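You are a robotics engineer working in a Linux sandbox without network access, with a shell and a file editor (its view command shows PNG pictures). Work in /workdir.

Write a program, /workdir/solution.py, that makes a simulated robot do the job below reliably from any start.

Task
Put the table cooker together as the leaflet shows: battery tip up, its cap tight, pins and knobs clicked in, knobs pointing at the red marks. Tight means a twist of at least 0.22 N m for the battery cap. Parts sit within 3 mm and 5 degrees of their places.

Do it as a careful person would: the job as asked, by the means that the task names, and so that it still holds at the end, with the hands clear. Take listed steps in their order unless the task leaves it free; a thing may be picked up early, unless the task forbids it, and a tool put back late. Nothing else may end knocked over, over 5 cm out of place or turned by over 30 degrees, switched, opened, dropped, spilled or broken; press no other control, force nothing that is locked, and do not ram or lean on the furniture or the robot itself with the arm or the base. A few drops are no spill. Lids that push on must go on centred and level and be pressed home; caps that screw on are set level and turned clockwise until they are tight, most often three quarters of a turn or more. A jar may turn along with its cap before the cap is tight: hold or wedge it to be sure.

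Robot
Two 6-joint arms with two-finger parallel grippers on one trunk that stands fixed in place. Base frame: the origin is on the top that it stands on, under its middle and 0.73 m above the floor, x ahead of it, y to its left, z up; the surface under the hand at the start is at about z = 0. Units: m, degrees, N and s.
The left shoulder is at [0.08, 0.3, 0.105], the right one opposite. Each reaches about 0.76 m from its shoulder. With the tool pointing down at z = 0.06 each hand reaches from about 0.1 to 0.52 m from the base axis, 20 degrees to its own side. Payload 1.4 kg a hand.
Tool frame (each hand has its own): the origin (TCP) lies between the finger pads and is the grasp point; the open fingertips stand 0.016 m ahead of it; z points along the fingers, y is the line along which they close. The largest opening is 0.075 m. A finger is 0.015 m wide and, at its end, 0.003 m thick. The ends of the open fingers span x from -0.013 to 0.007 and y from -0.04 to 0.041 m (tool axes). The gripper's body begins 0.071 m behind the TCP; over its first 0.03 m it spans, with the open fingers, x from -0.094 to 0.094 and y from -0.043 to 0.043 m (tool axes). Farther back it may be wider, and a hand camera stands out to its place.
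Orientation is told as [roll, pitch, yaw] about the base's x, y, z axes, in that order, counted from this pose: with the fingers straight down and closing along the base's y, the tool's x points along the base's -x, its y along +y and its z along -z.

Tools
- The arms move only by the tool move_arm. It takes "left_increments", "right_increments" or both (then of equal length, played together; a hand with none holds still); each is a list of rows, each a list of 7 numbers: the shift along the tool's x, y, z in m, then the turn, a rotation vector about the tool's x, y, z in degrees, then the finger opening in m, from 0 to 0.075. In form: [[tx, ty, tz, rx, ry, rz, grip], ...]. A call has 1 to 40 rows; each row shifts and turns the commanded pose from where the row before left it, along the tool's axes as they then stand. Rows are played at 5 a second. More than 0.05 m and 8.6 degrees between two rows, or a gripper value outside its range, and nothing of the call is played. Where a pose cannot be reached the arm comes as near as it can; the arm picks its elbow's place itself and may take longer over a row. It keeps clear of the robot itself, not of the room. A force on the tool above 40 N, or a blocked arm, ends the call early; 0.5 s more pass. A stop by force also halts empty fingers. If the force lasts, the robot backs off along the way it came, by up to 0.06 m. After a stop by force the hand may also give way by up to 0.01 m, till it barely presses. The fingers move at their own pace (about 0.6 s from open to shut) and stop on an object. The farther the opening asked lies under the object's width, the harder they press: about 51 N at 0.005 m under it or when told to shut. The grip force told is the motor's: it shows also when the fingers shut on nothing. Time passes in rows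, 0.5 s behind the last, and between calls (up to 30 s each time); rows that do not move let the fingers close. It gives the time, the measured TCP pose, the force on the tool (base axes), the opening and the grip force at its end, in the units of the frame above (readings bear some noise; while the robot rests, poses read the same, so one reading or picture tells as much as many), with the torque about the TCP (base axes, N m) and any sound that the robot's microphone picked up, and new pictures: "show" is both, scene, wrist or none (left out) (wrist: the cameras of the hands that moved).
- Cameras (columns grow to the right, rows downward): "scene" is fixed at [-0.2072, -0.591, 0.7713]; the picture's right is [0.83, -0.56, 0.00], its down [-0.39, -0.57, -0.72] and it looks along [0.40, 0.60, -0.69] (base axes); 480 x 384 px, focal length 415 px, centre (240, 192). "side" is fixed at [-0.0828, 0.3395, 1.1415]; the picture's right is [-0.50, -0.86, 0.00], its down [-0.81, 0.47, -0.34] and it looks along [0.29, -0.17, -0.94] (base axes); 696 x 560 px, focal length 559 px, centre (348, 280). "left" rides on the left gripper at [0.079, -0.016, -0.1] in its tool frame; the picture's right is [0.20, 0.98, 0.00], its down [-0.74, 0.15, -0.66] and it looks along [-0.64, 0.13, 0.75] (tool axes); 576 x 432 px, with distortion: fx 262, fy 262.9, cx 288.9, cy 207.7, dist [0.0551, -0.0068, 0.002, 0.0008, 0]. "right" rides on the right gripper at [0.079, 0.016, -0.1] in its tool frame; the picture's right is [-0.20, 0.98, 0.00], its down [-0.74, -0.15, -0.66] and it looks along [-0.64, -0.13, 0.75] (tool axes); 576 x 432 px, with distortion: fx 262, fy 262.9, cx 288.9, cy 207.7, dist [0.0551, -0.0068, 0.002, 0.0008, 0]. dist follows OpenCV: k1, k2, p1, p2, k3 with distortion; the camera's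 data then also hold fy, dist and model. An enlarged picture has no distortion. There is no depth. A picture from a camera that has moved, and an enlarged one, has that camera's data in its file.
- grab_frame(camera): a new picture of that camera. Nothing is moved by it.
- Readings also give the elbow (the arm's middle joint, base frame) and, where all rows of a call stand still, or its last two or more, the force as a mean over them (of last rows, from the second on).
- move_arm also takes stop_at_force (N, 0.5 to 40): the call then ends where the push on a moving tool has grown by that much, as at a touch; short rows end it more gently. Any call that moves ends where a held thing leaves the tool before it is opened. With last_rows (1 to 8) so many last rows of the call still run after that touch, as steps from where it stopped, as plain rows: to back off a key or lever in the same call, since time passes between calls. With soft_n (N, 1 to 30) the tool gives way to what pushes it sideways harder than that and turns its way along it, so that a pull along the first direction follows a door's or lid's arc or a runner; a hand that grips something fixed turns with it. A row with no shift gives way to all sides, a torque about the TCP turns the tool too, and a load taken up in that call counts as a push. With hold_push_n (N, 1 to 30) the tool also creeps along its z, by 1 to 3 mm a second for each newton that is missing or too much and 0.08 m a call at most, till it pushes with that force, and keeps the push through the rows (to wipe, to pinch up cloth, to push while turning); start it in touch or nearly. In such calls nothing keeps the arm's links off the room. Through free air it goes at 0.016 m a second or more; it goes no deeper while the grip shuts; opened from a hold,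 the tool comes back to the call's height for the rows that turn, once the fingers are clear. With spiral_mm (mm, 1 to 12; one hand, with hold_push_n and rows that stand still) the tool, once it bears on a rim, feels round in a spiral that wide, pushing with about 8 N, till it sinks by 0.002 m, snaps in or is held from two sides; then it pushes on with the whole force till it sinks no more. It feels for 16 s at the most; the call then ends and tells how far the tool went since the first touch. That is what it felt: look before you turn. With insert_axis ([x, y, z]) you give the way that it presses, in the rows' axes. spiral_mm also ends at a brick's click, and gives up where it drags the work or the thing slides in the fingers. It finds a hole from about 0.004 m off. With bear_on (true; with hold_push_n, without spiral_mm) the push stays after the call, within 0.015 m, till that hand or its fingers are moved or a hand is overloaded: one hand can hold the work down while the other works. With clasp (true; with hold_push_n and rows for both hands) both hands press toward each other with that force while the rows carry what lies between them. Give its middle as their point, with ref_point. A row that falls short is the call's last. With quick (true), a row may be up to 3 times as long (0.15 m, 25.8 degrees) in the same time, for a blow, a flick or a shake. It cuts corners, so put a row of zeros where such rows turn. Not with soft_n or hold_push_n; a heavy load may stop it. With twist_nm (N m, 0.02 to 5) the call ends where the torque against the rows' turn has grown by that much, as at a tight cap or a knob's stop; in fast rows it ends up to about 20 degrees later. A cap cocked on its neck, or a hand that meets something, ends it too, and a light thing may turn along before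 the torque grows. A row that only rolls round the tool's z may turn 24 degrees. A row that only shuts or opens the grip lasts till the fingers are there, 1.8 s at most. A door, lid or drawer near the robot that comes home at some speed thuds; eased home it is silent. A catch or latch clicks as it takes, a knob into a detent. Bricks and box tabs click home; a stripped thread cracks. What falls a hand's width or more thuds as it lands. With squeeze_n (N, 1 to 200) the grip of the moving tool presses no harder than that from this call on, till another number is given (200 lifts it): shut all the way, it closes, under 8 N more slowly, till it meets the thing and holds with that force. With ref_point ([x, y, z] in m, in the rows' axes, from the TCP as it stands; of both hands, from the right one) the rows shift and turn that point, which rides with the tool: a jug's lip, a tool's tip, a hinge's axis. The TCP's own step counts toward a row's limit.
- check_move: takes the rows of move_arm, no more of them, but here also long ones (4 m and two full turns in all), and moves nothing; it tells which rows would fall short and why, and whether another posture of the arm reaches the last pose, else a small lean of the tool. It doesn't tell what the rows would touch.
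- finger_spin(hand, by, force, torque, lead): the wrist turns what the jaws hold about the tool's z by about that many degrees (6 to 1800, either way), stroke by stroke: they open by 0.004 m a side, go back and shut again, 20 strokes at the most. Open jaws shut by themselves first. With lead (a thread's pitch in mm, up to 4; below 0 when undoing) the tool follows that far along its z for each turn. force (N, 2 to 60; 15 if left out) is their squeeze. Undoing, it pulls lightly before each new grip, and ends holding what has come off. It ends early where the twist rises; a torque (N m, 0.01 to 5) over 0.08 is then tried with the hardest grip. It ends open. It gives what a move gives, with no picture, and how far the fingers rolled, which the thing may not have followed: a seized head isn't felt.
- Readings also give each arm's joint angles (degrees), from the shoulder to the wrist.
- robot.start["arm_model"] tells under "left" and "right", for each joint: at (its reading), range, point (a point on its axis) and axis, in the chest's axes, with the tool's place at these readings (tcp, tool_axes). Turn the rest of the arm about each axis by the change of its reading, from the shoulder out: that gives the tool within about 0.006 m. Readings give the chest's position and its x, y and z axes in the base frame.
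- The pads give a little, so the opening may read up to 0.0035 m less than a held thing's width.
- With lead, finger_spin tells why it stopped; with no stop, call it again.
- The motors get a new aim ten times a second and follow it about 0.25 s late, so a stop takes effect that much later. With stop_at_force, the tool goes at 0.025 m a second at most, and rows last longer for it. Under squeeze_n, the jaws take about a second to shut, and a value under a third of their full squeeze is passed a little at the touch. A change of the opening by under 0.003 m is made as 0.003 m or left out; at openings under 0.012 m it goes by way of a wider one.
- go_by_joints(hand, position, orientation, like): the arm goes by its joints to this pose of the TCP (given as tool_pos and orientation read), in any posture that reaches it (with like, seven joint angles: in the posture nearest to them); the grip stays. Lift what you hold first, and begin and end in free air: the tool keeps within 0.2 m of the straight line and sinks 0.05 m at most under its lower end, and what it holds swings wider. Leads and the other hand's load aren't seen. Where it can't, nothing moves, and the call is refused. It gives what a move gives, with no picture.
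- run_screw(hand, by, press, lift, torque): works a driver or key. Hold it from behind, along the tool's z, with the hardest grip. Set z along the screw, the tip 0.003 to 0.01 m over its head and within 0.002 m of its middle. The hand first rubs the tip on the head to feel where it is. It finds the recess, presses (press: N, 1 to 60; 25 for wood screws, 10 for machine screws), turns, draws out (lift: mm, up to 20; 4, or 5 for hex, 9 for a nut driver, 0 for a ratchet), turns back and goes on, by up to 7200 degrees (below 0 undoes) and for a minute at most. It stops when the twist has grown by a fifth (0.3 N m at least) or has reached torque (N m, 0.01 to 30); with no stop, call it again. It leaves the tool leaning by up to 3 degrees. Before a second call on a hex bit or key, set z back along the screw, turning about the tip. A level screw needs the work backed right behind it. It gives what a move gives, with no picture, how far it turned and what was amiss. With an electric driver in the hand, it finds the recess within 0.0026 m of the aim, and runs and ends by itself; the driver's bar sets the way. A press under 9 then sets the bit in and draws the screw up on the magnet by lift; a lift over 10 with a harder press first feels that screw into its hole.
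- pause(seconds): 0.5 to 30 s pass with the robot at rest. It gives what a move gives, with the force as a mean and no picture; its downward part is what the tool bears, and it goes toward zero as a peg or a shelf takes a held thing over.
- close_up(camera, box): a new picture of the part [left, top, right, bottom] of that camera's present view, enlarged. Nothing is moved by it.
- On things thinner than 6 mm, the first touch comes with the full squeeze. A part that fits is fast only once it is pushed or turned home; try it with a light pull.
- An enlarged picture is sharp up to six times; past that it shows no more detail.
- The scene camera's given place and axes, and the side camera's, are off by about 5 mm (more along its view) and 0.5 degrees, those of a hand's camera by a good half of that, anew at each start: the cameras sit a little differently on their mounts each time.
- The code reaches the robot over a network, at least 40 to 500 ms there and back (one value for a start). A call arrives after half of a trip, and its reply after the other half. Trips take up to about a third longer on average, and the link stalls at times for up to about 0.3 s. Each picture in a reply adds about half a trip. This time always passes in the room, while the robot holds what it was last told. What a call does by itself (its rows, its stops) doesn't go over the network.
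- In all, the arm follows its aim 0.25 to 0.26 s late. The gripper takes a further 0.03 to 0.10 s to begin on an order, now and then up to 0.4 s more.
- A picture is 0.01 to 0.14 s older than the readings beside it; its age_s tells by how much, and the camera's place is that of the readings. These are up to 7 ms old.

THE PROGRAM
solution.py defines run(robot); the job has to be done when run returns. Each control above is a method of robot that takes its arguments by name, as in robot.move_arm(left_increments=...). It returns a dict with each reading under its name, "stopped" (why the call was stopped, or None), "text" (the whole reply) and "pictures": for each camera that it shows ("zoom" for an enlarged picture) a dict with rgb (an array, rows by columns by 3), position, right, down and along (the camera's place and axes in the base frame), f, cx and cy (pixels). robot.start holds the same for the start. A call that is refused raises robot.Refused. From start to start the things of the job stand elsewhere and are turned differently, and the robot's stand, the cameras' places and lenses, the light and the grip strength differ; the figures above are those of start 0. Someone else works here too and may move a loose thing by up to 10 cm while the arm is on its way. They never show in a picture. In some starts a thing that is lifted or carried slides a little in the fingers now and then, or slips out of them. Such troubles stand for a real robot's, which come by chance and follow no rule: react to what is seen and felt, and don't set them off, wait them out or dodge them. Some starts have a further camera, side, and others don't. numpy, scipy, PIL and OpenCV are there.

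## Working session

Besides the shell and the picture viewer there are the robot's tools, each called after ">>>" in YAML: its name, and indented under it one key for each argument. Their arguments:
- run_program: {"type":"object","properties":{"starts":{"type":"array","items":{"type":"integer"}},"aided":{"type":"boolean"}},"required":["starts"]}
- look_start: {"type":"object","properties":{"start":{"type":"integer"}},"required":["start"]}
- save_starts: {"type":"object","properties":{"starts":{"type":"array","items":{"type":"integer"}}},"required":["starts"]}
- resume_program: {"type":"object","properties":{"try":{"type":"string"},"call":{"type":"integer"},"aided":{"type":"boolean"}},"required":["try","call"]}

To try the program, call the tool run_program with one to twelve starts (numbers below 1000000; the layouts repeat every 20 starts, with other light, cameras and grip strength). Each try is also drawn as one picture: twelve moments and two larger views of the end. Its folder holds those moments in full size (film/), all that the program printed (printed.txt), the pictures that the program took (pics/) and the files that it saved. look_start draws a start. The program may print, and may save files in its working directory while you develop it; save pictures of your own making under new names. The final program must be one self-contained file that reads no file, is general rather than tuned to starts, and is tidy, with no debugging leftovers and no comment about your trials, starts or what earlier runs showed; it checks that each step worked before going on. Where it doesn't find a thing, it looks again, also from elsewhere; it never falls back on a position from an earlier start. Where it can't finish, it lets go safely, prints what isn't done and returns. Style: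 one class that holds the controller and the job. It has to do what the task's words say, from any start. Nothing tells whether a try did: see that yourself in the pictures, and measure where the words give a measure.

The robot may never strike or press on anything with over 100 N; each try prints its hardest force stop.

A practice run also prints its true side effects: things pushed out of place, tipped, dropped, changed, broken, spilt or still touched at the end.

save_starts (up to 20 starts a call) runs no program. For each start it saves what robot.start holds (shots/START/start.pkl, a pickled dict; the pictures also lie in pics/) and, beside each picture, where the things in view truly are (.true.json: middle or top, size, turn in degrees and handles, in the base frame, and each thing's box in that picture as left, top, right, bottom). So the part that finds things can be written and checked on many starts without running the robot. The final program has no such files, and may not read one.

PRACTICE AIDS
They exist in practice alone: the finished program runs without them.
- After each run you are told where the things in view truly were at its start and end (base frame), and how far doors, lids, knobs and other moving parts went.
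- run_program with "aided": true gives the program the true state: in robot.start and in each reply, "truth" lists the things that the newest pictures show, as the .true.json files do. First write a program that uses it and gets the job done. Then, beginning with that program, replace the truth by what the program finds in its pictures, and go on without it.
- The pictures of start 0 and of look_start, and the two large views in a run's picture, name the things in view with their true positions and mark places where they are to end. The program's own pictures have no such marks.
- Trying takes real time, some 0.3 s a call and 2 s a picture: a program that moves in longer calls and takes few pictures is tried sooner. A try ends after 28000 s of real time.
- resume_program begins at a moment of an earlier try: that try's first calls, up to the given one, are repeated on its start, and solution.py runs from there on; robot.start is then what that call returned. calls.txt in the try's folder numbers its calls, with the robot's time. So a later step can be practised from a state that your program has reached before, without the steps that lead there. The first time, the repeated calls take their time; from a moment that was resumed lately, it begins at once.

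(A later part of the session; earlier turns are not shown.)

```bash
cd /workdir/dev; cat src/3_shapes.py
```

```text
# ---------------------------------------------------------------- the things

TOP, RACK_TOP = 56, 18.7
COPPER_SOCKET, WHITE_SOCKET = (-26, 26), (-26, -26)
NECK, TIMER, GAS = (66.1, -137), (-4, -137), (-62, -137)
LEDGES = [(-76, -96), (-35, -105), (30, -105), (76, -92), (-33, -155), (30, -153), (-77, 70), (77, 70)]


def cooker_shape():
    """Origin on the table under the burner, x toward the gas inlet."""
    solids = [block(slab((-100, 100), (-177, 93), (8, TOP), 14, 1.5), 'light'),
              turned(tube(0, 46, TOP, TOP + 5, 1.55), 'light'),
              turned(tube(0, 6.9, TOP + 5, TOP + 30.8, 1.2), 'brass'),
              turned(tube(17.1, 19.45, TOP, TOP + 9.2, .45), 'dark', NECK)]
    for at, colour in ((COPPER_SOCKET, 'copper'), (WHITE_SOCKET, 'light')):
        solids.append(turned(tube(3.05, 6.95, TOP + 5, TOP + 15, .8, .85), colour, at))
    for x, y in (TIMER, GAS):
        solids += [turned(tube(0, 11, TOP, TOP + 4, 1), 'light', (x, y)),
                   turned(tube(0, 3.9, TOP + 4, TOP + 21.9, .8), 'brass', (x, y)),
                   patch([(x + 23.1, y), (x + 29.1, y - 4.8), (x + 29.1, y + 4.8)], TOP, 'red')]
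    return solids


def guard_shape():
    solids = [turned(tube(66.4, 70.5, 0, 22), 'dark')]
    for T in turn(2, np.arange(4) * np.pi / 2):
        slot = apply(T, box((53.6, 66.2), (-3.35, 3.35), (0, 0)))
        solids += [block(apply(T, box((50, 66.9), (-7.5, 7.5), (0, 22))), 'dark'),
                   patch(slot[:, :2], 22, 'dark')]
    return solids


def rest_shape():
    """Origin under the tenon, x along the arm."""
    side = plate([(-9, 16), (9, 16), (9, 43), (29, 49.2), (29, 56), (-6, 56), (-11, 51)], 3, .6)
    leg, arm = [block(np.vstack(side[i]), 'dark') for i in ([0, 1, 2, 5, 6], [2, 3, 4, 5])]
    tenon = block(np.vstack(plate([(-5, 0), (5, 0), (6, 1), (6, 16.6), (-6, 16.6), (-6, 1)], 3, .6)), 'dark')
    keep_edges(tenon, tenon.edges[:, :2, 2].min(1) < 2 * MM)
    return joined(leg, arm) + [tenon]


def knob_shape(colour):
    """x along the white stripe."""
    return [turned(tube(0, 16, 0, 11.7, .9), colour), turned(tube(0, 15.2, 11.7, 13.7, .5, 0, .5), colour),
            block(box((-14.8, 14.8), (-4.5, 4.5), (11.6, 26.7), 1.45), colour),
            patch(list(product((2.9, 13.65), (-1.4, 1.4))), 26.7, 'light')]


def pin_shape(colour, tip, length):
    return [turned([(0, 0), (2.2, 0), (3, .8), (3, 9), (0, 9)], None),
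            turned(tube(0, 5.5, 9, 29.2, .8, 0, .8), colour), turned(tube(0, tip, 29.2, length), None)]


SHAPES = {
    'cooker': cooker_shape(),
    'rack': [block(slab((-154.7, 79.2), (-47.3, 16.5), (0, RACK_TOP), 5.5, .85), 'brown')],
    'drip pan': [turned([(47.15, 0), (73.1, 0), (73.1, 9.6), (79.5, 18), (78.2, 18), (72.4, 9.6),
                         (72.4, 1.3), (47.15, 1.3)], 'light')],
    'copper pin': pin_shape('copper', 2.4, 36.8),
    'white pin': pin_shape('light', 1, 34.8),
    'burner head': [turned([(7.45, 0), (27, 0), (28, 1), (28, 15), (27, 16), (20, 16), (20, 19.3),
                            (19.3, 20), (17.7, 20), (17, 19.3), (17, 16), (8.45, 16), (7.45, 15)], 'light')],
    'flame ring': [turned(tube(20.3, 28.8, 0, 12, .85, .85, .9), 'brass')],
    'crown': [turned(tube(7.45, 13, 0, 22, .8, .8, .8), 'brass')],
    'ring cover': [turned([(18.5, 5), (28, 5), (29.5, 6.5), (29.5, 10.5), (28, 12), (18.5, 12), (17, 10.5),
                           (17, 6.5)], 'dark'), turned(tube(17, 19.5, 0, 5), 'dark')],
    'crown cover': [turned(tube(0, 14.5, 6, 14, 1.5, 0, 1.5), 'dark'), turned(tube(0, 6.75, 0, 6), 'dark')],
    'wind guard': guard_shape(),
    'pot rest': rest_shape(),
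    'battery': [turned(tube(0, 16.65, 0, 42), 'blue'), turned(tube(0, 16.65, 42, 59, .5), 'brass'),
                turned(tube(0, 4.5, 59, 62), None)],
    'cap': [turned(tube(0, 23.05, 0, 18, .9), 'dark')],
    'collar': [turned(tube(11.55, 22, 0, 8, 1.8), 'light', smooth=(2, 3))],
    'black knob': knob_shape('dark'),
    'red knob': knob_shape('red'),
}
HALF_TURNS = turn(2, np.array([0, np.pi]))
RACK_PITCH = 38 * MM
RACK_SLOTS = shift((np.arange(4) - 1.5) * RACK_PITCH, -1.5 * MM, 4 * MM) @ turn(2, -np.pi / 2)
GUARD_SLOTS = turn(2, np.arange(4) * np.pi / 2) @ shift(-60 * MM, 0, 6.7 * MM)
FULL_RACK = SHAPES['rack'] + [solid for T in RACK_SLOTS for solid in moved(SHAPES['pot rest'], T)]

# The leaflet's steps: each part with its seat on the cooker (x, y, z in mm, and its turn in degrees).
STEPS = [('drip pan', 0, 0, TOP, 0), ('copper pin', *COPPER_SOCKET, 62, 0), ('white pin', *WHITE_SOCKET, 62, 0),
         ('burner head', 0, 0, 61, 0), ('flame ring', 0, 0, 77, 0), ('crown', 0, 0, 77, 0),
         ('ring cover', 0, 0, 84, 0), ('crown cover', 0, 0, 93, 0), ('wind guard', 0, 0, 57.3, 45),
         *[('pot rest', -60 * np.cos(a * DEG), -60 * np.sin(a * DEG), 64, a) for a in (45, 135, -135, -45)],
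         ('battery', *NECK, 13.5, 0), ('cap', *NECK, 64, 0), ('collar', *TIMER, TOP, 0), ('collar', *GAS, TOP, 0),
         ('black knob', *GAS, 64.5, 0), ('red knob', *TIMER, 64.5, 0)]
PINS, KNOBS = ('copper pin', 'white pin'), ('black knob', 'red knob')
BIG, LOOSE = ('drip pan', 'wind guard'), ('drip pan', 'wind guard', 'pot rest')
TURN_STEP = {'wind guard': 90, 'pot rest': 360, 'black knob': 360, 'red knob': 360}


def symmetries(kind, T):
    """The poses that leave a part as it is at T."""
    step = TURN_STEP.get(kind, 10)
    return T @ turn(2, np.arange(0, 360, step) * DEG)


def unturned(kind, T, like):
    """The pose T of a round part, turned about its own axis as little as may be from another pose."""
    return T if kind in TURN_STEP else pose((swing(like[:3, 2], T[:3, 2]) @ like)[:3, :3], T[:3, 3])


def apart(kind, A, B, length, angle):
    """Whether two poses of a part differ by more than a length or an angle."""
    middle = pose(p=middle_of(kind))
    error = offset(A @ middle, unturned(kind, B, A) @ middle)
    return norm(error[:3]) > length or norm(error[3:]) > angle


def sits_right(kind, seat, T):
    """Whether a part that is measured at T is in its seat, with no side of it riding up."""
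    slack = 1.6 if kind in ('battery', 'cap') else 1
    riding = norm(np.cross(seat[:3, 2], T[:3, 2])) * np.ptp(SKINS[kind][:, 0]) / 2
    return riding < slack * 2.3 * MM and not apart(kind, seat, T, slack * 2.7 * MM, slack * 4 * DEG)


def overlap(first, second):
    """Whether two things cannot both be where they are said to be; a pin may lie in a part of another colour."""
    kinds = {first.kind, second.kind}
    if kinds & set(PINS) and kinds <= set(LOOKS) and LOOKS[first.kind][0] != LOOKS[second.kind][0]:
        return False
    depths = [distance(SHAPES[a.kind], apply(inv(a.T) @ b.T, middle_of(b.kind)[None]))[0]
              for a, b in ((first, second), (second, first))]
    return min(depths) < -MM or first.kind == second.kind and norm((first.T - second.T)[:3, 3]) < .02


def lying_poses(kind):
    """The ways in which a loose part lies on the table."""
    if kind in PINS:
        heading, slope = np.array(list(product(range(0, 360, 20), (0, 22, -22)))).T * DEG
        return (shift(z=5.5 * MM + abs(slope) * .012) @ turn(2, heading) @ turn(1, np.pi / 2 + slope)
                @ pose(p=-middle_of(kind)))
    if kind == 'pot rest':
        heading, side = np.array(list(product(range(0, 360, 15), (90, -90)))).T * DEG
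        return shift(z=3 * MM) @ turn(2, heading) @ turn(0, side) @ pose(p=-middle_of(kind))
    return turn(2, np.arange(0, 360 if kind in KNOBS else 90 if kind == 'wind guard' else 1, 15) * DEG)


def fallen_poses(kind):
    """The ways in which a fallen part may lie or lean, its lowest point at z = 0 and its middle over the origin."""
    step, most = (9, 54) if kind in BIG else (20, 180 if kind in (*PINS, 'pot rest') else 100)
    leans = np.array([(lean, way) for lean in np.arange(0, most + 1, step) * DEG
                      for way in np.linspace(0, 2 * np.pi, int(360 / step * np.sin(lean)) + 1, endpoint=False)])
    leans = turn(2, leans[:, 1]) @ turn(0, leans[:, 0]) @ turn(2, -leans[:, 1])
    spins = {'pot rest': range(0, 360, 20), 'wind guard': range(0, 90, 18), **dict.fromkeys(KNOBS, range(0, 180, 36))}
    poses = np.vstack(leans[:, None] @ turn(2, np.radians(spins.get(kind, [0])))) @ pose(p=-middle_of(kind))
    return shift(z=-apply(poses, SKINS[kind][:, :3])[..., 2].min(1)) @ poses


def edge_on(kind, T, eye):
    """Whether a part is a pot rest that shows the eye little more than its edge."""
    ray = apply(inv(T), eye) - middle_of(kind)
    return kind == 'pot rest' and abs(ray[1]) < .35 * norm(ray)


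def look_alikes(kind, T):
    """A pose, and the one end for end if the part looks much the same that way."""
    middle = pose(p=middle_of(kind))
    if kind in KNOBS or kind in PINS and T[2, 2] < .7:
        return [T, T @ middle @ turn(2 if kind in KNOBS else 0, np.pi) @ inv(middle)]
    return [T]


def middle_of(kind):
    return np.mean(bounds(SHAPES[kind]), 0)


def size_of(kind):
    return np.ptp(bounds(SHAPES[kind]), axis=0).max()


def laid_down(kind, T):
    """A measured pose, set right by the table, the rack or the cooker's top if the part lies on it."""
    low, middle = apply(T, SKINS[kind][:, :3])[:, 2].min(), apply(T, middle_of(kind))
    level = (0 if low < 8 * MM else RACK_TOP if low < .04 else TOP) * MM
    up = T[:3, 1] * np.sign(T[2, 1]) if kind == 'pot rest' else T[:3, 2]
    if level and abs(low - level) > 3 * MM or kind not in PINS and up[2] < np.cos(5 * DEG):
        return T
    if kind == 'pot rest':
        return shift(*middle[:2], level + 3 * MM) @ swing(up, Z) @ pose(T[:3, :3]) @ pose(p=-middle_of(kind))
    if kind not in PINS:
        return upright(T, level)
    heading, slope = np.arctan2(T[1, 2], T[0, 2]), -np.arcsin(T[2, 2])
    if abs(slope) < 8 * DEG:
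        middle[2], slope = level + 5.5 * MM, 0
    return pose(p=middle) @ turn(2, heading) @ turn(1, np.pi / 2 + slope) @ pose(p=-middle_of(kind))


# The main colour and the width of each kind of loose part.
LOOKS = {kind: (SHAPES[kind][1 if kind in PINS else 0].colour, np.ptp(bounds(SHAPES[kind]), axis=0)[0])
         for kind, *_ in STEPS if kind != 'pot rest'}

# For each kind: at what heights over its seat it starts to engage and counts as in (mm), and its first push home (N).
FITS = {'drip pan': (15, 4.5, 0), 'copper pin': (9, 10.5, 23), 'white pin': (9, 10.5, 23), 'burner head': (26, 4, 0),
        'flame ring': (4, 2.5, 0), 'crown': (10, 4, 0), 'ring cover': (5, 3, 0), 'crown cover': (6, 3, 0),
        'wind guard': (17, 4.5, 0), 'pot rest': (16, 5, 0), 'battery': (51, 8, 0), 'cap': (2, 3.5, 0),
        'collar': (5, 2.5, 0), 'black knob': (13.5, 9, 28), 'red knob': (13.5, 9, 28)}
CAP_TWIST, CAP_TURNS, CAP_PITCH = .3, 4, 2 * MM


def clear_height(kind):
    """From what height over its seat a part is clear of all that it passes on its way in."""
    return {'drip pan': 23, 'wind guard': 45}.get(kind, FITS[kind][0]) * MM


# For each round kind: the height of the finger tips on it, and its width there (mm).
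ROUND_GRIPS = {'burner head': (5, 56), 'flame ring': (2.5, 57.6), 'crown': (14.5, 26), 'ring cover': (4, 59),
               'crown cover': (4, 29), 'battery': (51, 33), 'cap': (5, 46), 'collar': (1.3, 44),
               'black knob': (2.5, 32), 'red knob': (2.5, 32)}
# These kinds are better held so much deeper, and then let go that far above their seats (mm).
DEEPER = {'crown': 4.5, 'battery': 7, 'wind guard': 5}


def pinch(frame, tilt, width, cost=0., lead=1., gap=9, drop=0):
    """A grasp that closes along a frame's y with the finger tips at its origin, tilted camera side down."""
    corner = lead * 3.5 * np.clip(tilt / 30, -1, 1)
    rise = bool(lead) * (6.3 - abs(corner)) * np.sin(abs(tilt) * DEG) - drop
    T = frame @ shift(z=rise * MM) @ DOWN @ turn(1, -tilt * DEG) @ shift((.7 - corner) * MM, 0, -16 * MM)
    return Record(T=T, width=width * MM, opening=min((width + 2 * gap) * MM, OPEN), cost=cost,
                  release=max(width + 7, 12.1) * MM, drop=drop * MM)


def across(frame, tilt, depth, width, cost, gap):
    """A grasp from the side on a rod along a frame's z, which the fingers' corners pass by a depth."""
    slant = np.cos(tilt * DEG)
    tips = shift(np.sign(tilt) * (depth - 6.3 * abs(slant)) * MM, 0, -4.5 * slant * MM)
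    return pinch(frame @ tips, tilt, width, cost, 0, gap)


def grasps_of(kind):
    """The ways to hold a part, as tool poses in its frame."""
    tilts = 0, 10, -10, 20, -20, 30, -30, 38, -38, 44, -44, 50
    depths = [(DEEPER[kind], 0), (0, 3)] if kind in DEEPER else [(0, 0)]
    if kind in ROUND_GRIPS:
        (tips, width), best = ROUND_GRIPS[kind], 15 if kind == 'battery' else 0
        return [pinch(R @ shift(z=tips * MM), tilt, width, cost + ((tilt - best) / 25) ** 2, drop=drop)
                for tilt in tilts for drop, cost in depths
                for R in turn(2, np.arange(0, 360 if kind in KNOBS else 1, 15) * DEG)]
    if kind == 'drip pan':
        flare = shift(0, 72.5 * MM, 7.8 * MM) @ turn(0, -27 * DEG)
        return [pinch(flare @ R, tilt, 2.5, (tilt / 20) ** 2, gap=7) for tilt in (0, 12, -12) for R in HALF_TURNS]
    if kind == 'wind guard':
        walls = turn(2, np.radians([25, 45, 65])) @ shift(0, 68.4 * MM, 15.5 * MM)
        return [pinch(wall @ R, tilt, 4.3, cost + (tilt / 25) ** 2, gap=3.9, drop=drop)
                for tilt in tilts for drop, cost in depths for wall in walls for R in HALF_TURNS]
    if kind == 'pot rest':
        return ([pinch(shift(z=32 * MM) @ R, tilt, 6, (tilt / 40) ** 2, gap=7)
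                 for tilt in (*range(-40, 51, 10), -5, 5) for R in HALF_TURNS]
                + [across(turn(2, np.pi / 2) @ R @ shift(z=30 * MM), tilt, depth, 18.8, cost, 6) for R in HALF_TURNS
                   for depth, cost in ((6, 8), (1.8, 9)) for tilt in (-40, -45, -50, -55, -70, -90, -110, 70, 90)])
    length = 2 * middle_of(kind)[2] / MM
    ends = shift(z=length / 2 * MM) @ turn(0, np.pi / 2) @ HALF_TURNS
    return ([across(shift(z=19 * MM), tilt, depth, 11, cost, gap)
             for depth, gap, cost, sizes in ((4.3, 5, 0, (35, 40, 45, 50, 60, 70, 80, 90, 100, 110, 120, 135)),
                                             (2.5, 3.5, 6, (55, 70, 90, 110)))
             for size in sizes for tilt in (size, -size)]
            + [pinch(T @ shift(x * MM, 0, -3.5 * MM), 0, length, 2, gap=6) for x in (-2.5, 2.5) for T in ends])


GRASPS = {kind: grasps_of(kind) for kind in FITS}


def bite(hold):
    """How far the finger tips reach past the axis of a pin that is held across."""
    outward = np.cross(hold[:3, 2], Y)
    return ((np.array([(-7, 0, 16), (5.6, 0, 16)]) * MM - hold[:3, 3]) @ outward * np.sign(outward[2])).max()


# A finger's section at three heights: z, back x, front x, inner face (back, front), thickness.
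FINGER = np.array([(16, -7, 5.6, 0, 0, 2.54), (-10.85, -28.3, 6, .4, -.3, 7.1),
                   (-55.5, -72.2, 5.7, 3.9, 2.5, 25.9)])
PALM = block(box((-95, 8), (-45, 45), (-100, -62)))


def finger_shapes(opening):
    """The two fingers in the tool frame."""
    levels = np.array([[(front, b, z), (front, thick, z), (back, a, z), (back, thick * (1 if z > 0 else .8), z)]
                       for z, back, front, a, b, thick in FINGER]) + Y * opening / 2 / MM
    solids = [block(np.vstack(levels[k:k + 2]) * [1, sign, 1], creases=False) for sign in (1, -1) for k in (0, 1)]
    for s in solids:
        heights = s.edges[:, :2, 2]
        keep_edges(s, (np.ptp(heights, axis=1) > MM) | (heights[:, 0] > 0))
    return solids


def beads(start, end, radius):
    """A row of balls (x, y, z, radius), given in mm."""
    count = int(norm(np.subtract(end, start)) / max(.8 * radius, 3)) + 2
    return np.c_[np.linspace(start, end, count), np.full(count, radius)] * MM


def finger_balls():
    rows = []
    for z in (14.8, 12, 9, 5.5, 2, -2, -7, -13, -20, -28, -37, -47, -57):
        _, back, front, _, inner, outer = [np.interp(-z, -FINGER[:, 0], column) for column in FINGER.T]
        r = (outer - inner) / 2
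        rows.append(beads((back + r, inner + r, z), (front - r, inner + r, z), r))
    return np.vstack(rows)


FINGER_BALLS = finger_balls()
LINK_BALLS = [beads((0, 0, -70), (15, 0, 5), 48),
              beads((70, 0, 0), (264, 0, 0), 44),
              np.vstack([beads((0, 0, 0), (40, 0, 50), 42), beads((70, 0, 42), (252, 0, 0), 38)]),
              np.vstack([beads((0, 0, 50), (0, 0, 0), 38), beads((40, 0, 0), (78, 0, 0), 38)]),
              np.vstack([beads((-44, 0, -170), (-44, 0, -115), 36), beads((-10, 0, -150), (75, 0, -125), 16),
                         beads((86, -14, -108), (86, 14, -108), 22)]
                        + [beads((-80, y, -82), (-8, y, -82), 23) for y in (-27, 0, 27)])]


def hand_balls(opening):
    finger = FINGER_BALLS + [0, opening / 2, 0, 0]
    return np.vstack([finger, finger * [1, -1, 1, 1], LINK_BALLS[-1]])


def skin(solids, step=5 * MM):
    """Balls of no size along the edges of a shape."""
    points = np.vstack([outline(solids, eye, step)[0] for eye in (Z + .01 * X, .01 * X - Z)])
    points = points[np.unique((points / step).round(), axis=0, return_index=True)[1]]
    return np.c_[points, np.zeros(len(points))]


SKINS = {kind: skin(solids) for kind, solids in SHAPES.items()}


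def place_balls(T, balls):
    centres = apply(T, balls[:, :3])
    return np.concatenate([centres, np.broadcast_to(balls[:, 3:], centres.shape[:-1] + (1,))], -1)


# What the robot keeps apart by itself: turret, upper arm and forearm on one side, the hand on the other.
INNER_BALLS = [np.array([(14, 33, -108, 46), (14, -33, -108, 46), (23, 0, 0, 42), (3, 0, -32, 42)]) * MM,
               beads((16, 0, 13), (220, 0, 13), 52), LINK_BALLS[2][:-2] - [0, 0, 0, 4 * MM]]
OUTER_BALLS = np.array([(x, sign * y, z, r) for sign in (1, -1) for x, y, z, r in (
    (82, 17, -114, 18), (-2, 52, -60, 13), (-77, 52, -65, 14), (-40, 10, -63, 54), (3, 47, -24, 4),
    (-12, 39, -149, 24), (-44, 0, -160, 36))]) * MM


def own_gap(frames):
    """For the link frames of postures, the least gap between the hand and the arm's inner links."""
    outer = place_balls(frames[-1], OUTER_BALLS)
    inner = np.concatenate([place_balls(T, balls) for T, balls in zip(frames, INNER_BALLS)], 1)
    gaps = norm(outer[:, :, None, :3] - inner[:, None, :, :3], axis=3) - outer[..., 3:] - inner[:, None, :, 3]
    return gaps.min((1, 2))
```

```bash
cd /workdir/dev; cat src/9a_plan.py; cat src/7_survey.py
```

```text
    # ------------------------------------------------------------ planning

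    def site(self, part, T, role, grasps=None):
        """A place where a part is picked up ('source'), put down ('stage') or put in ('seat')."""
        low = apply(T, SKINS[part.kind][:, :3])[:, 2].min()
        rise = clear_height(part.kind) + .025 - 2.5 * self.daring if role == 'seat' or low > 2 * MM else .04
        poses, grasps = symmetries(part.kind, T), grasps or GRASPS[part.kind]
        if role == 'stage' and len(poses) > 4:
            poses = poses[::2]
        tools = np.array([shift(z=grasp.drop * (role == 'seat')) @ poses @ grasp.T for grasp in grasps])
        costs, usable = np.full((2, *tools.shape[:2]), np.inf), tools[..., 2, 2] < -.4
        for arm, cost in zip(self.arms, costs):
            U = tools[usable]
            there, *above = self.postures(arm, np.array([U, shift(z=rise) @ U, raised(U, rise)]))[1]
            room = np.minimum(there, np.min(above, 0) + self.daring / (2 * MM) * DEG)
            sight = (U @ arm.mount)[:, :3, 3] - apply(T, middle_of(part.kind))
            steepness = np.arcsin(sight[:, 2] / norm(sight, axis=1))
            cost[usable] = (np.where(room < 2.5 * DEG, np.inf, np.maximum(1.6 - room / (10 * DEG), 0) ** 2)
                            + np.maximum(2 - steepness / (22 * DEG), 0) ** 2 * (2 if role == 'seat' else .5)
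                            + 4 * (1 + U[:, 2, 2]) ** 2)
        costs += np.array([grasp.cost for grasp in grasps])[:, None] / 2
        for tool in self.setbacks[part.kind]:
            costs += 4 * np.exp(-(((tools - tool) / [.65, .65, .65, .04]) ** 2).sum((2, 3)))
        return Record(part=part, T=T, role=role, rise=rise, poses=poses, grasps=grasps, tools=tools, costs=costs,
                      checked=np.zeros(costs.shape, bool))

    def check_site(self, site, a, g, every=False):
        """Add the cost of near misses to the best unchecked ways for one arm and grasp; tells if any was due."""
        arm, costs, checked, push = self.arms[a], site.costs[a, g], site.checked[a, g], FITS[site.part.kind][2]
        if checked[costs.argmin()] and not every or costs[~checked].min(initial=np.inf) == np.inf:
            return False
        due = [k for k in np.argsort(costs) if not checked[k] and costs[k] < np.inf][:6]
        tools = raised(site.tools[g, due][:, None], np.array([0, .3, .65, 1]) * site.rise)
        opening = site.grasps[g].opening if site.role == 'source' else site.grasps[g].release
        costs[due] += self.crowding(arm, tools, opening, site.part)
        if site.role != 'seat':
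            costs[due] += self.blindness(arm, tools[:, 0], site.part)
        elif push:
            costs[due] += self.strain(arm, tools[:, 0], push + 3)
        checked[due] = True
        return True

    def blindness(self, arm, tools, part):
        """For tool poses, a cost for other things between the camera and the finger tips."""
        line = apply(tools, np.linspace(.008 * Z, arm.mount[:3, 3], 30)[2:18])
        gap = self.room_at(line.reshape(-1, 3), [part]).reshape(len(tools), -1).min(1)
        return 1.5 * np.clip(1 - gap / (4 * MM), 0, 2.5) ** 2

    def strain(self, arm, tools, push):
        """For tool poses, a cost for how far the aim of a push lies past the joints' ends or inside the arm."""
        q = inverse(arm.root, tools)[0]
        aims = q - arm.zero + push * push_lead(arm.root, q, np.zeros(3))
        beyond = np.maximum(aims - JOINT_MAX, JOINT_MIN - aims).max(1)
        inside_arm = -own_gap(links(arm.root, aims))
        return np.maximum(beyond / (3 * DEG), 0) ** 2 + np.maximum(inside_arm / (5 * MM), 0) ** 2

    def crowding(self, arm, tools, opening, part):
        """For rows of tool poses, a cost for how near hand and arm come to anything but the part."""
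        other, fingers = self.other(arm), 2 * len(FINGER_BALLS)
        reading, other.reading = other.reading, other.park - other.zero
        gap, height = self.gaps(arm, inverse(arm.root, tools.reshape(-1, 4, 4))[0], opening, skip=[part])
        other.reading = reading
        tips, rest, low, high = [values.reshape(len(tools), -1).min(1) for values in (
            gap[:, :fingers], gap[:, fingers:], height[:, :fingers], height[:, fingers:])]
        rest = np.minimum(rest, high)
        cost = (np.maximum(1 - tips / .008, 0) ** 2 * 2 + np.maximum(1 - rest / .025, 0) ** 2 * 3
                + np.maximum(.5 - low / MM, 0) ** 2)
        return np.where(np.minimum.reduce([tips, rest - 2 * MM, low + 1.5 * MM]) > -self.daring, cost, np.inf)

    def seat_of(self, part):
        """Where a part belongs; the pot rests go with the wind guard, which has some play."""
        seat = self.cooker.T @ part.seat
        if part.kind == 'pot rest' and self.guard.done:
            return min(self.guard.T @ GUARD_SLOTS, key=lambda slot: norm(slot - seat))
        return seat

    def stages(self, part, grasps=None):
        """Free places to put a part down on its way; for a pot rest, slots of the rack and the guard."""
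        if part.kind != 'pot rest':
            return self.spots(part, grasps)
        slots = [*(self.rack.T @ RACK_SLOTS), *(self.guard.T @ GUARD_SLOTS if self.guard.done else ())]
        return [self.site(part, T @ R, 'seat', grasps) for T in slots
                for R in HALF_TURNS if all(norm((T - thing.T)[:3, 3]) > .015 for thing in self.things())]

    def spots(self, part, grasps=None):
        """Free places to lay a part down."""
        spots = grid((.06, .56), (-.38, .7), .02, 5 * MM).reshape(-1, 3)
        radius = max(apply(lying_poses(part.kind)[0], SKINS[part.kind][:, :3])[:, :2].max(), .02)
        robot = np.vstack([POLE, *(np.r_[arm.root[:2, 3], 0, .17] for arm in self.arms)])
        room = np.minimum(self.room_at(spots, [part]), ball_gap(np.c_[spots, 0 * spots[:, 0]], robot)) - radius
        poses = [T for T in lying_poses(part.kind) if part.kind not in PINS or abs(T[2, 2]) < .1]
        poses = poses[::5] if part.kind in KNOBS else poses[::2] if part.kind == 'wind guard' else poses
        places = [shift(x, y) @ poses[self.random.integers(len(poses))]
                  for x, y, _ in self.random.choice(spots[room > .018], 300)]
        if part.kind in PINS:
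            places += [self.cooker.T @ shift(x * MM, y * MM, TOP * MM) @ T for x, y in LEDGES for T in poses]
        return [self.site(part, T, 'stage', grasps) for T in places]

    def best_move(self, source, target, limit=np.inf):
        """The cheapest arm and grasp for a move between two sites, checked as far as needed."""
        while True:
            costs = source.costs.min(2) + target.costs.min(2)
            a, g = np.unravel_index(costs.argmin(), costs.shape)
            if costs[a, g] >= limit:
                return None
            if not (self.check_site(source, a, g) or self.check_site(target, a, g)):
                take, put = [site.poses[site.costs[a, g].argmin()] for site in (source, target)]
                return Record(cost=costs[a, g], arm=self.arms[a], grasp=source.grasps[g], source=source,
                              target=target, take=take, put=put, final=False)

    def relay(self, source, stages, seat=None, limit=np.inf):
        """A good move to one of the stages, counting the move from there on to the seat if one is given."""
        ends = [source, seat] if seat else [source]
        for site in ends:
            for a, g in np.ndindex(site.costs.shape[:2]):
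                while self.check_site(site, a, g):
                    pass
        hopes = [sum((end.costs.min(2) + stage.costs.min(2)).min() for end in ends) for stage in stages]
        best = None
        for k in np.argsort(hopes):
            if hopes[k] + len(ends) >= limit:
                break
            onward = self.best_move(stages[k], seat, limit) if seat else Record(cost=0)
            move = onward and self.best_move(source, stages[k], limit - onward.cost)
            if move:
                best, limit = move, move.cost + onward.cost
        return best

    def plan(self, part):
        """The next move toward a part's seat; only if there is no other, one that may graze something."""
        for self.daring in np.array([0, 2.5, 5]) * MM:
            move = self.next_move(part)
            if move:
                return move
        return None

    def next_move(self, part):
        """A move of a part, or of its twin that is hardest to reach: to its seat, or to where that is easier."""
        place = self.seat_of(part)
        twins = [twin for twin in self.parts if twin.kind == part.kind and not twin.done and twin.T is not None]
        twins.sort(key=lambda twin: (norm((twin.T - place)[:2, 3]) > .025, twin.T[2, 2] > .99,
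                                     -norm((twin.T - self.left.root)[:2, 3])))
        sources = filter(self.can_use, (self.site(twin, twin.T, 'source') for twin in twins))
        source = next(sources, None)
        if source is None:
            return self.clear_way(twins[0])
        seat = self.site(source.part, place, 'seat')
        direct = self.best_move(source, seat)
        if direct:
            direct.final = True
            if direct.cost < DETOUR + 2:
                return direct
        if part.kind == 'pot rest':
            moves = filter(None, (self.shuffle(site, place) for site in [source, *sources]))
            return (source.T[2, 2] < .99 and (direct or self.stand_up(source))
                    or min(moves, key=lambda move: move.cost, default=None))
        stages = self.stages(source.part)
        return (self.relay(source, stages, seat, direct.cost - DETOUR if direct else np.inf) or direct
                or self.can_use(seat) and self.relay(source, stages))

    def shuffle(self, source, place):
        """The first of the moves that take a pot rest from slot to slot into a seat, with the cost of them all."""
        sites = [self.site(source.part, place, 'seat'), source, *self.stages(source.part)]
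        moves = [[self.best_move(start, end) for end in sites] for start in sites]
        costs = np.array([[move.cost + DETOUR if move else 0 for move in row] for row in moves])
        totals, onward = dijkstra(costs, indices=0, return_predecessors=True)
        if onward[1] < 0:
            return None
        return Record(**{**vars(moves[1][onward[1]]), 'cost': totals[1] - DETOUR, 'final': onward[1] == 0})

    def stand_up(self, source):
        """A move that stands a fallen pot rest in a slot, or lays it where that can be done."""
        slots, spots = self.stages(source.part), self.spots(source.part)
        detours = filter(None, (self.relay(source, spots, slot) for slot in slots))
        return self.relay(source, slots) or next(detours, None)

    def choose_seat(self, part):
        """Give a pot rest the free seat that is hardest to fill, while the other slots can still help."""
        rests, self.daring = [rest for rest in self.parts if rest.kind == part.kind and not rest.done], 0
        if len(rests) > 1 and all(rest.T is not None for rest in rests):
            hardest = max(rests, key=lambda rest: getattr(self.next_move(rest), 'cost', np.inf))
            part.seat, hardest.seat = hardest.seat, part.seat

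    def can_use(self, site):
        return self.best_move(site, site) is not None

    def clear_way(self, part):
        """A move that takes away a loose part which keeps the hand from another one."""
        loose = [other for other in without(self.things(), [part, self.cooker, self.rack]) if not other.done]
        for other in sorted(loose, key=lambda other: norm((other.T - part.T)[:2, 3]))[:4]:
            T, other.T = other.T, None
            helps, other.T = self.can_use(self.site(part, part.T, 'source')), T
            stages = [stage for stage in self.stages(other) if norm((stage.T - part.T)[:2, 3]) > .18] if helps else []
            move = stages and self.relay(self.site(other, T, 'source'), stages)
            if move:
                return move
        return None

    def plan_held(self, arm, to_seat):
        """A move for the part in the hand as it really sits there: to its seat, or else to any free place."""
        part, grasps = arm.part, [Record(**{**vars(arm.grasp), 'T': inv(arm.hold)})]
        costs = np.array([[[0 if holder is arm else np.inf]] for holder in self.arms])
        hand = Record(part=part, grasps=grasps, poses=[None], costs=costs, checked=costs >= 0)
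        move = to_seat and self.best_move(hand, self.site(part, self.seat_of(part), 'seat', grasps))
        if move:
            move.final = True
        move = move or self.relay(hand, self.stages(part, grasps)) or self.relay(hand, self.spots(part, grasps))
        if not move:
            raise RuntimeError(f'there is no place to put the {part.name} down')
        return move

    def plan_turning(self, cap):
        """A move that takes the cap on its neck, with the tool poses in its frame for a long clockwise stroke."""
        site, options, self.daring = self.site(cap, cap.T, 'source'), [], 0
        for a, g in np.ndindex(site.costs.shape[:2]):
            while self.check_site(site, a, g, every=True):
                pass
            for steps in range(1, 16):
                costs = site.costs[a, g][np.arange(36)[:, None] - np.arange(steps + 1)].max(1) + 40 / steps
                options.append((costs.min(), a, g, costs.argmin(), steps))
        cost, a, g, first, steps = min(options)
        if cost == np.inf:
            raise RuntimeError('the hands have no room to turn the cap')
        arc = turn(2, (first - np.linspace(0, steps, 4 * steps + 1)) * 10 * DEG) @ site.grasps[g].T
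        return Record(arm=self.arms[a], grasp=site.grasps[g], source=site, take=site.poses[first], arc=arc)

    # ------------------------------------------------------------ viewpoints

    def viewpoints(self, arm, targets, near, far, steep=40, count=60):
        """Free postures from which the camera sees one of the targets clear of the hand."""
        uniform, tries = self.random.uniform, 6000
        target = targets[self.random.integers(len(targets), size=tries)]
        rise = np.arcsin(uniform(np.sin(steep * DEG), 1, tries))
        eye = (pose(p=target) @ turn(2, uniform(-np.pi, np.pi, tries)) @ turn(1, np.pi / 2 + rise)
               @ shift(z=-uniform(near, far, tries)) @ turn(2, uniform(-np.pi, np.pi, tries))
               @ turn(0, uniform(-24, -8, tries) * DEG) @ turn(1, uniform(-15, 15, tries) * DEG))
        q, room = self.postures(arm, eye @ inv(arm.mount))
        good = np.flatnonzero(room > 4 * DEG)[:3 * count]
        if len(good):
            gap, height = self.clearance(arm, q[good], arm.grip, self.load(arm))
            good = good[(gap > .02) & (height > self.headroom)][:count]
        return q[good], eye[good]

    def visit(self, arm, q):
        """Go to a viewpoint; tells whether the arm got there."""
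        with suppress(RuntimeError):
            return self.travel(arm, q, 5)
        return False

    def look_at(self, points, skip=()):
        """Bring a camera to a new place from where it shows many of some points at a slant; gives its arm, or None."""
        middle, radius, points = points.mean(0), np.ptp(points[:, 0]) / 2, points[::len(points) // 40 + 1]
        for arm in sorted(self.arms, key=self.parked):
            q, eyes = self.viewpoints(arm, middle[None], .15 + radius, .25 + radius, 38, 40)
            steepness = (eyes[:, 2, 3] - middle[2]) / norm(eyes[:, :3, 3] - middle, axis=1)
            shown = np.array([self.visible(arm, posture, points, skip).mean() for posture in q])
            costs = abs(norm((q - self.joints(arm)) * JOINT_WEIGHT, axis=1) - .8) + 3 * steepness - 5 * shown
            for k in np.argsort(costs)[:5]:
                if shown[k] > .15 and self.visit(arm, q[k]):
                    return arm
        return None

    def visible(self, arm, q, points, skip=(), screened=True):
        """Which points the hand's camera shows in a posture."""
        tool = forward(arm.root, q)
        eye = tool @ arm.mount
        shown = inside(arm.lens, project(arm.lens, apply(inv(eye), points)), 4)
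        scenery = [(SHAPES[thing.kind], thing.T) for thing in self.things(skip)]
        scenery += [(finger_shapes(arm.grip) + [PALM], tool), (BASE_PLATES, np.eye(4))]
        if screened:
            scenery.append((self.room.screens, self.room.T @ shift(y=.008)))
        shown[shown] = in_sight(scenery, points[shown], eye[:3, 3])
        balls = np.vstack([self.robot_balls(arm), self.arm_balls(arm, q)[:-len(LINK_BALLS[-1])]])
        shown[shown] = clear_of_balls(balls, points[shown], eye[:3, 3])
        return shown

    # ------------------------------------------------------------ calibration

    def find_large(self, view, solids, slack):
        """Search a whole picture for the cooker or the rack; slack is the camera's doubt in degrees."""
        best = Record(score=0)
        for T in spot_large(view, solids):
            doubt = spread(8, (slack, slack, 5)) + spread(2, slack, inv(T) @ view.T)
            found = fit(view, solids, T, T, doubt, widths=(7, 5, 3, 2, 1.2), spacing=4)
            found.score *= np.sqrt(likeness(view, solids, found.T))
            best = max(best, found, key=lambda f: f.score)
        return best

    def glimpse_cooker(self):
        """A first idea of the cooker's place, from the fixed cameras."""
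        found = []
        for camera in ('scene', 'side'):
            if camera in self.robot.start['pictures']:
                picture = self.call('grab_frame', camera=camera)['pictures'][camera]
                view = make_view(picture, told_pose(picture))
                view.wood = wood_shade([view])
                found.append(self.find_large(view, SHAPES['cooker'], .6))
        best = max(found, key=lambda f: f.score)
        self.cooker.T = upright(best.T) if best.score > .3 else None

    def calibrate(self, arm):
        """Look at the cooker and the fingers from varied postures, to learn the arm's true geometry."""
        solids, visited = SHAPES['cooker'], [self.joints(arm)]
        marks = grid((-.08, .09), (-.16, .08), .04, TOP * MM + MM).reshape(-1, 3)
        for _ in range(14):
            if len(arm.cooker_sights) == 6:
                return
            known = self.cooker.T is not None
            targets = apply(self.cooker.T, marks) if known else grid((.2, .5), (0, .4), .05).reshape(-1, 3)
            q, _ = self.viewpoints(arm, targets[[len(targets) // 2]], .2, .3 if arm is self.left else .5, 35)
            novelty = norm(q[:, None] - visited, axis=2).min(1)
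            shown = np.array([self.visible(arm, p, targets).mean() for p in q])
            visited.append(q[np.argmax(np.minimum(novelty, 1.6) * np.minimum(shown, .85) ** 2)])
            if not self.visit(arm, visited[-1]):
                continue
            wide = self.wide_view(arm)
            self.sight_fingers(arm, wide)
            found = self.sight_cooker(arm, wide)
            if found:
                arm.cooker_sights.append((wide.reading, inv(wide.T) @ found.T, found.doubt))
                self.solve_calibration(found.T)
        if len(arm.cooker_sights) < 4:
            raise RuntimeError(f'the {arm.side} camera cannot make out the cooker')

    def wide_view(self, arm):
        """A whole view; until the survey ends it is kept, and tells how the camera shows the table."""
        view = self.picture(arm)
        if self.clutter is None:
            for earlier in self.wide_views:
                earlier.blurred.clear()
            self.wide_views.append(view)
            arm.wood = view.wood = wood_shade([v for v in self.wide_views if v.arm is arm][:6])
        return view

    def sight_fingers(self, arm, view):
        """Measure where the camera sits on the hand from the outline of the open fingers."""
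        solids, T = finger_shapes(OPEN), self.tool(arm)
        for _, start in slide(view, solids, T, 12, cell=2):
            found = fit(view, solids, start, T, spread(3, .3, arm.mount), widths=(4, 3, 2, 1.5, 1, 1), spacing=4)
            if found.score > .65:
                arm.finger_sights.append((inv(view.T) @ found.T, found.doubt))

    def sight_cooker(self, arm, view):
        """The cooker's pose as a camera that is not yet calibrated sees it."""
        solids, hand = SHAPES['cooker'], self.scenery(arm)[-1:]
        best = Record(score=0)
        if self.cooker.T is not None:
            doubt = spread(10, 2) + spread(5, 4, inv(self.cooker.T) @ view.T)
            for _, T in slide(view, solids, self.cooker.T, 42, hand, count=2):
                found = fit(view, solids, T, self.cooker.T, doubt, hand, (10, 7, 5, 3, 2, 1.2), 4)
                best = max(best, found, key=lambda f: f.score)
        if best.score < .6:
            best = self.find_large(view, solids, 3)
            if best.score < .3:
                return None
        close = self.picture(arm, corners(solids, best.T))
        found = fit(close, solids, best.T, best.T, spread(10, 3), hand, (4, 3, 2, 1.3, 1, 1))
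        found.T = view.T @ inv(close.T) @ found.T
        view.reading = close.reading
        return found if found.score > .55 else None

    def solve_calibration(self, seen):
        """Fit the joints' zeros, the mounts of cameras and arms and the cooker's place to all sights so far."""
        guess = upright(seen)
        per_arm = np.repeat([.6 * DEG, 2.3 * DEG, 3 * MM, .3 * DEG, 2.5 * MM, .6 * DEG], [3, 3, 3, 3, 3, 2])
        scale = np.r_[.1, .1, .2, per_arm, per_arm]

        def geometry(arm, zero, mount, home_error, lean):
            # The readings are nearly right about where the hand stands in its home posture.
            root = nudge(arm.told_root, np.r_[0, 0, 0, lean, 0])
            drift = (forward(root, arm.home + zero) - forward(arm.told_root, arm.home))[:3, 3]
            return zero, nudge(arm.told_mount, mount), pose(p=home_error - drift) @ root

        def unpack(x):
            x = x * scale
            return guess @ shift(*x[:2]) @ turn(2, x[2]), [
                geometry(arm, *np.split(own, [6, 12, 15])) for arm, own in zip(self.arms, x[3:].reshape(2, -1))]

        def stacked(sights, slack):
            *values, T, doubt = map(np.array, zip(*sights))
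            doubt = doubt + [spread(*slack, inv(U)) for U in T]
            return *values, T, inv(np.linalg.cholesky(doubt))

        cooker_sights = [a.cooker_sights and stacked(a.cooker_sights, (.5, .15)) for a in self.arms]
        finger_sights = [a.finger_sights and stacked(a.finger_sights, (.1, .02)) for a in self.arms]

        def misfit(x):
            cooker, arms = unpack(x)
            residuals = [x]
            for arm, (zero, mount, root), of_cooker, of_fingers in zip(self.arms, arms, cooker_sights, finger_sights):
                if of_cooker:
                    readings, T, whiten = of_cooker
                    error = offset(T, inv(forward(root, readings + zero) @ mount) @ cooker)
                    residuals.append((whiten @ error[..., None]).ravel())
                if of_fingers:
                    T, whiten = of_fingers
                    residuals.append((whiten @ offset(T, inv(mount))[..., None]).ravel())
            return np.concatenate(residuals)

        solution = least_squares(misfit, 0 * scale, loss='soft_l1', f_scale=2)
        self.cooker.T, arms = unpack(solution.x)
        for arm, geometry in zip(self.arms, arms):
            arm.zero, arm.mount, arm.root = geometry
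        return solution.fun[len(scale):]

    def prepare(self):
        """Draw both hands in and up, then calibrate both arms."""
        for arm in self.arms:
            self.move(arm, self.paced(arm, [np.r_[arm.reading[0], PARK[1:]], arm.park]))
        self.glimpse_cooker()
        for arm in self.arms:
            self.calibrate(arm)
```

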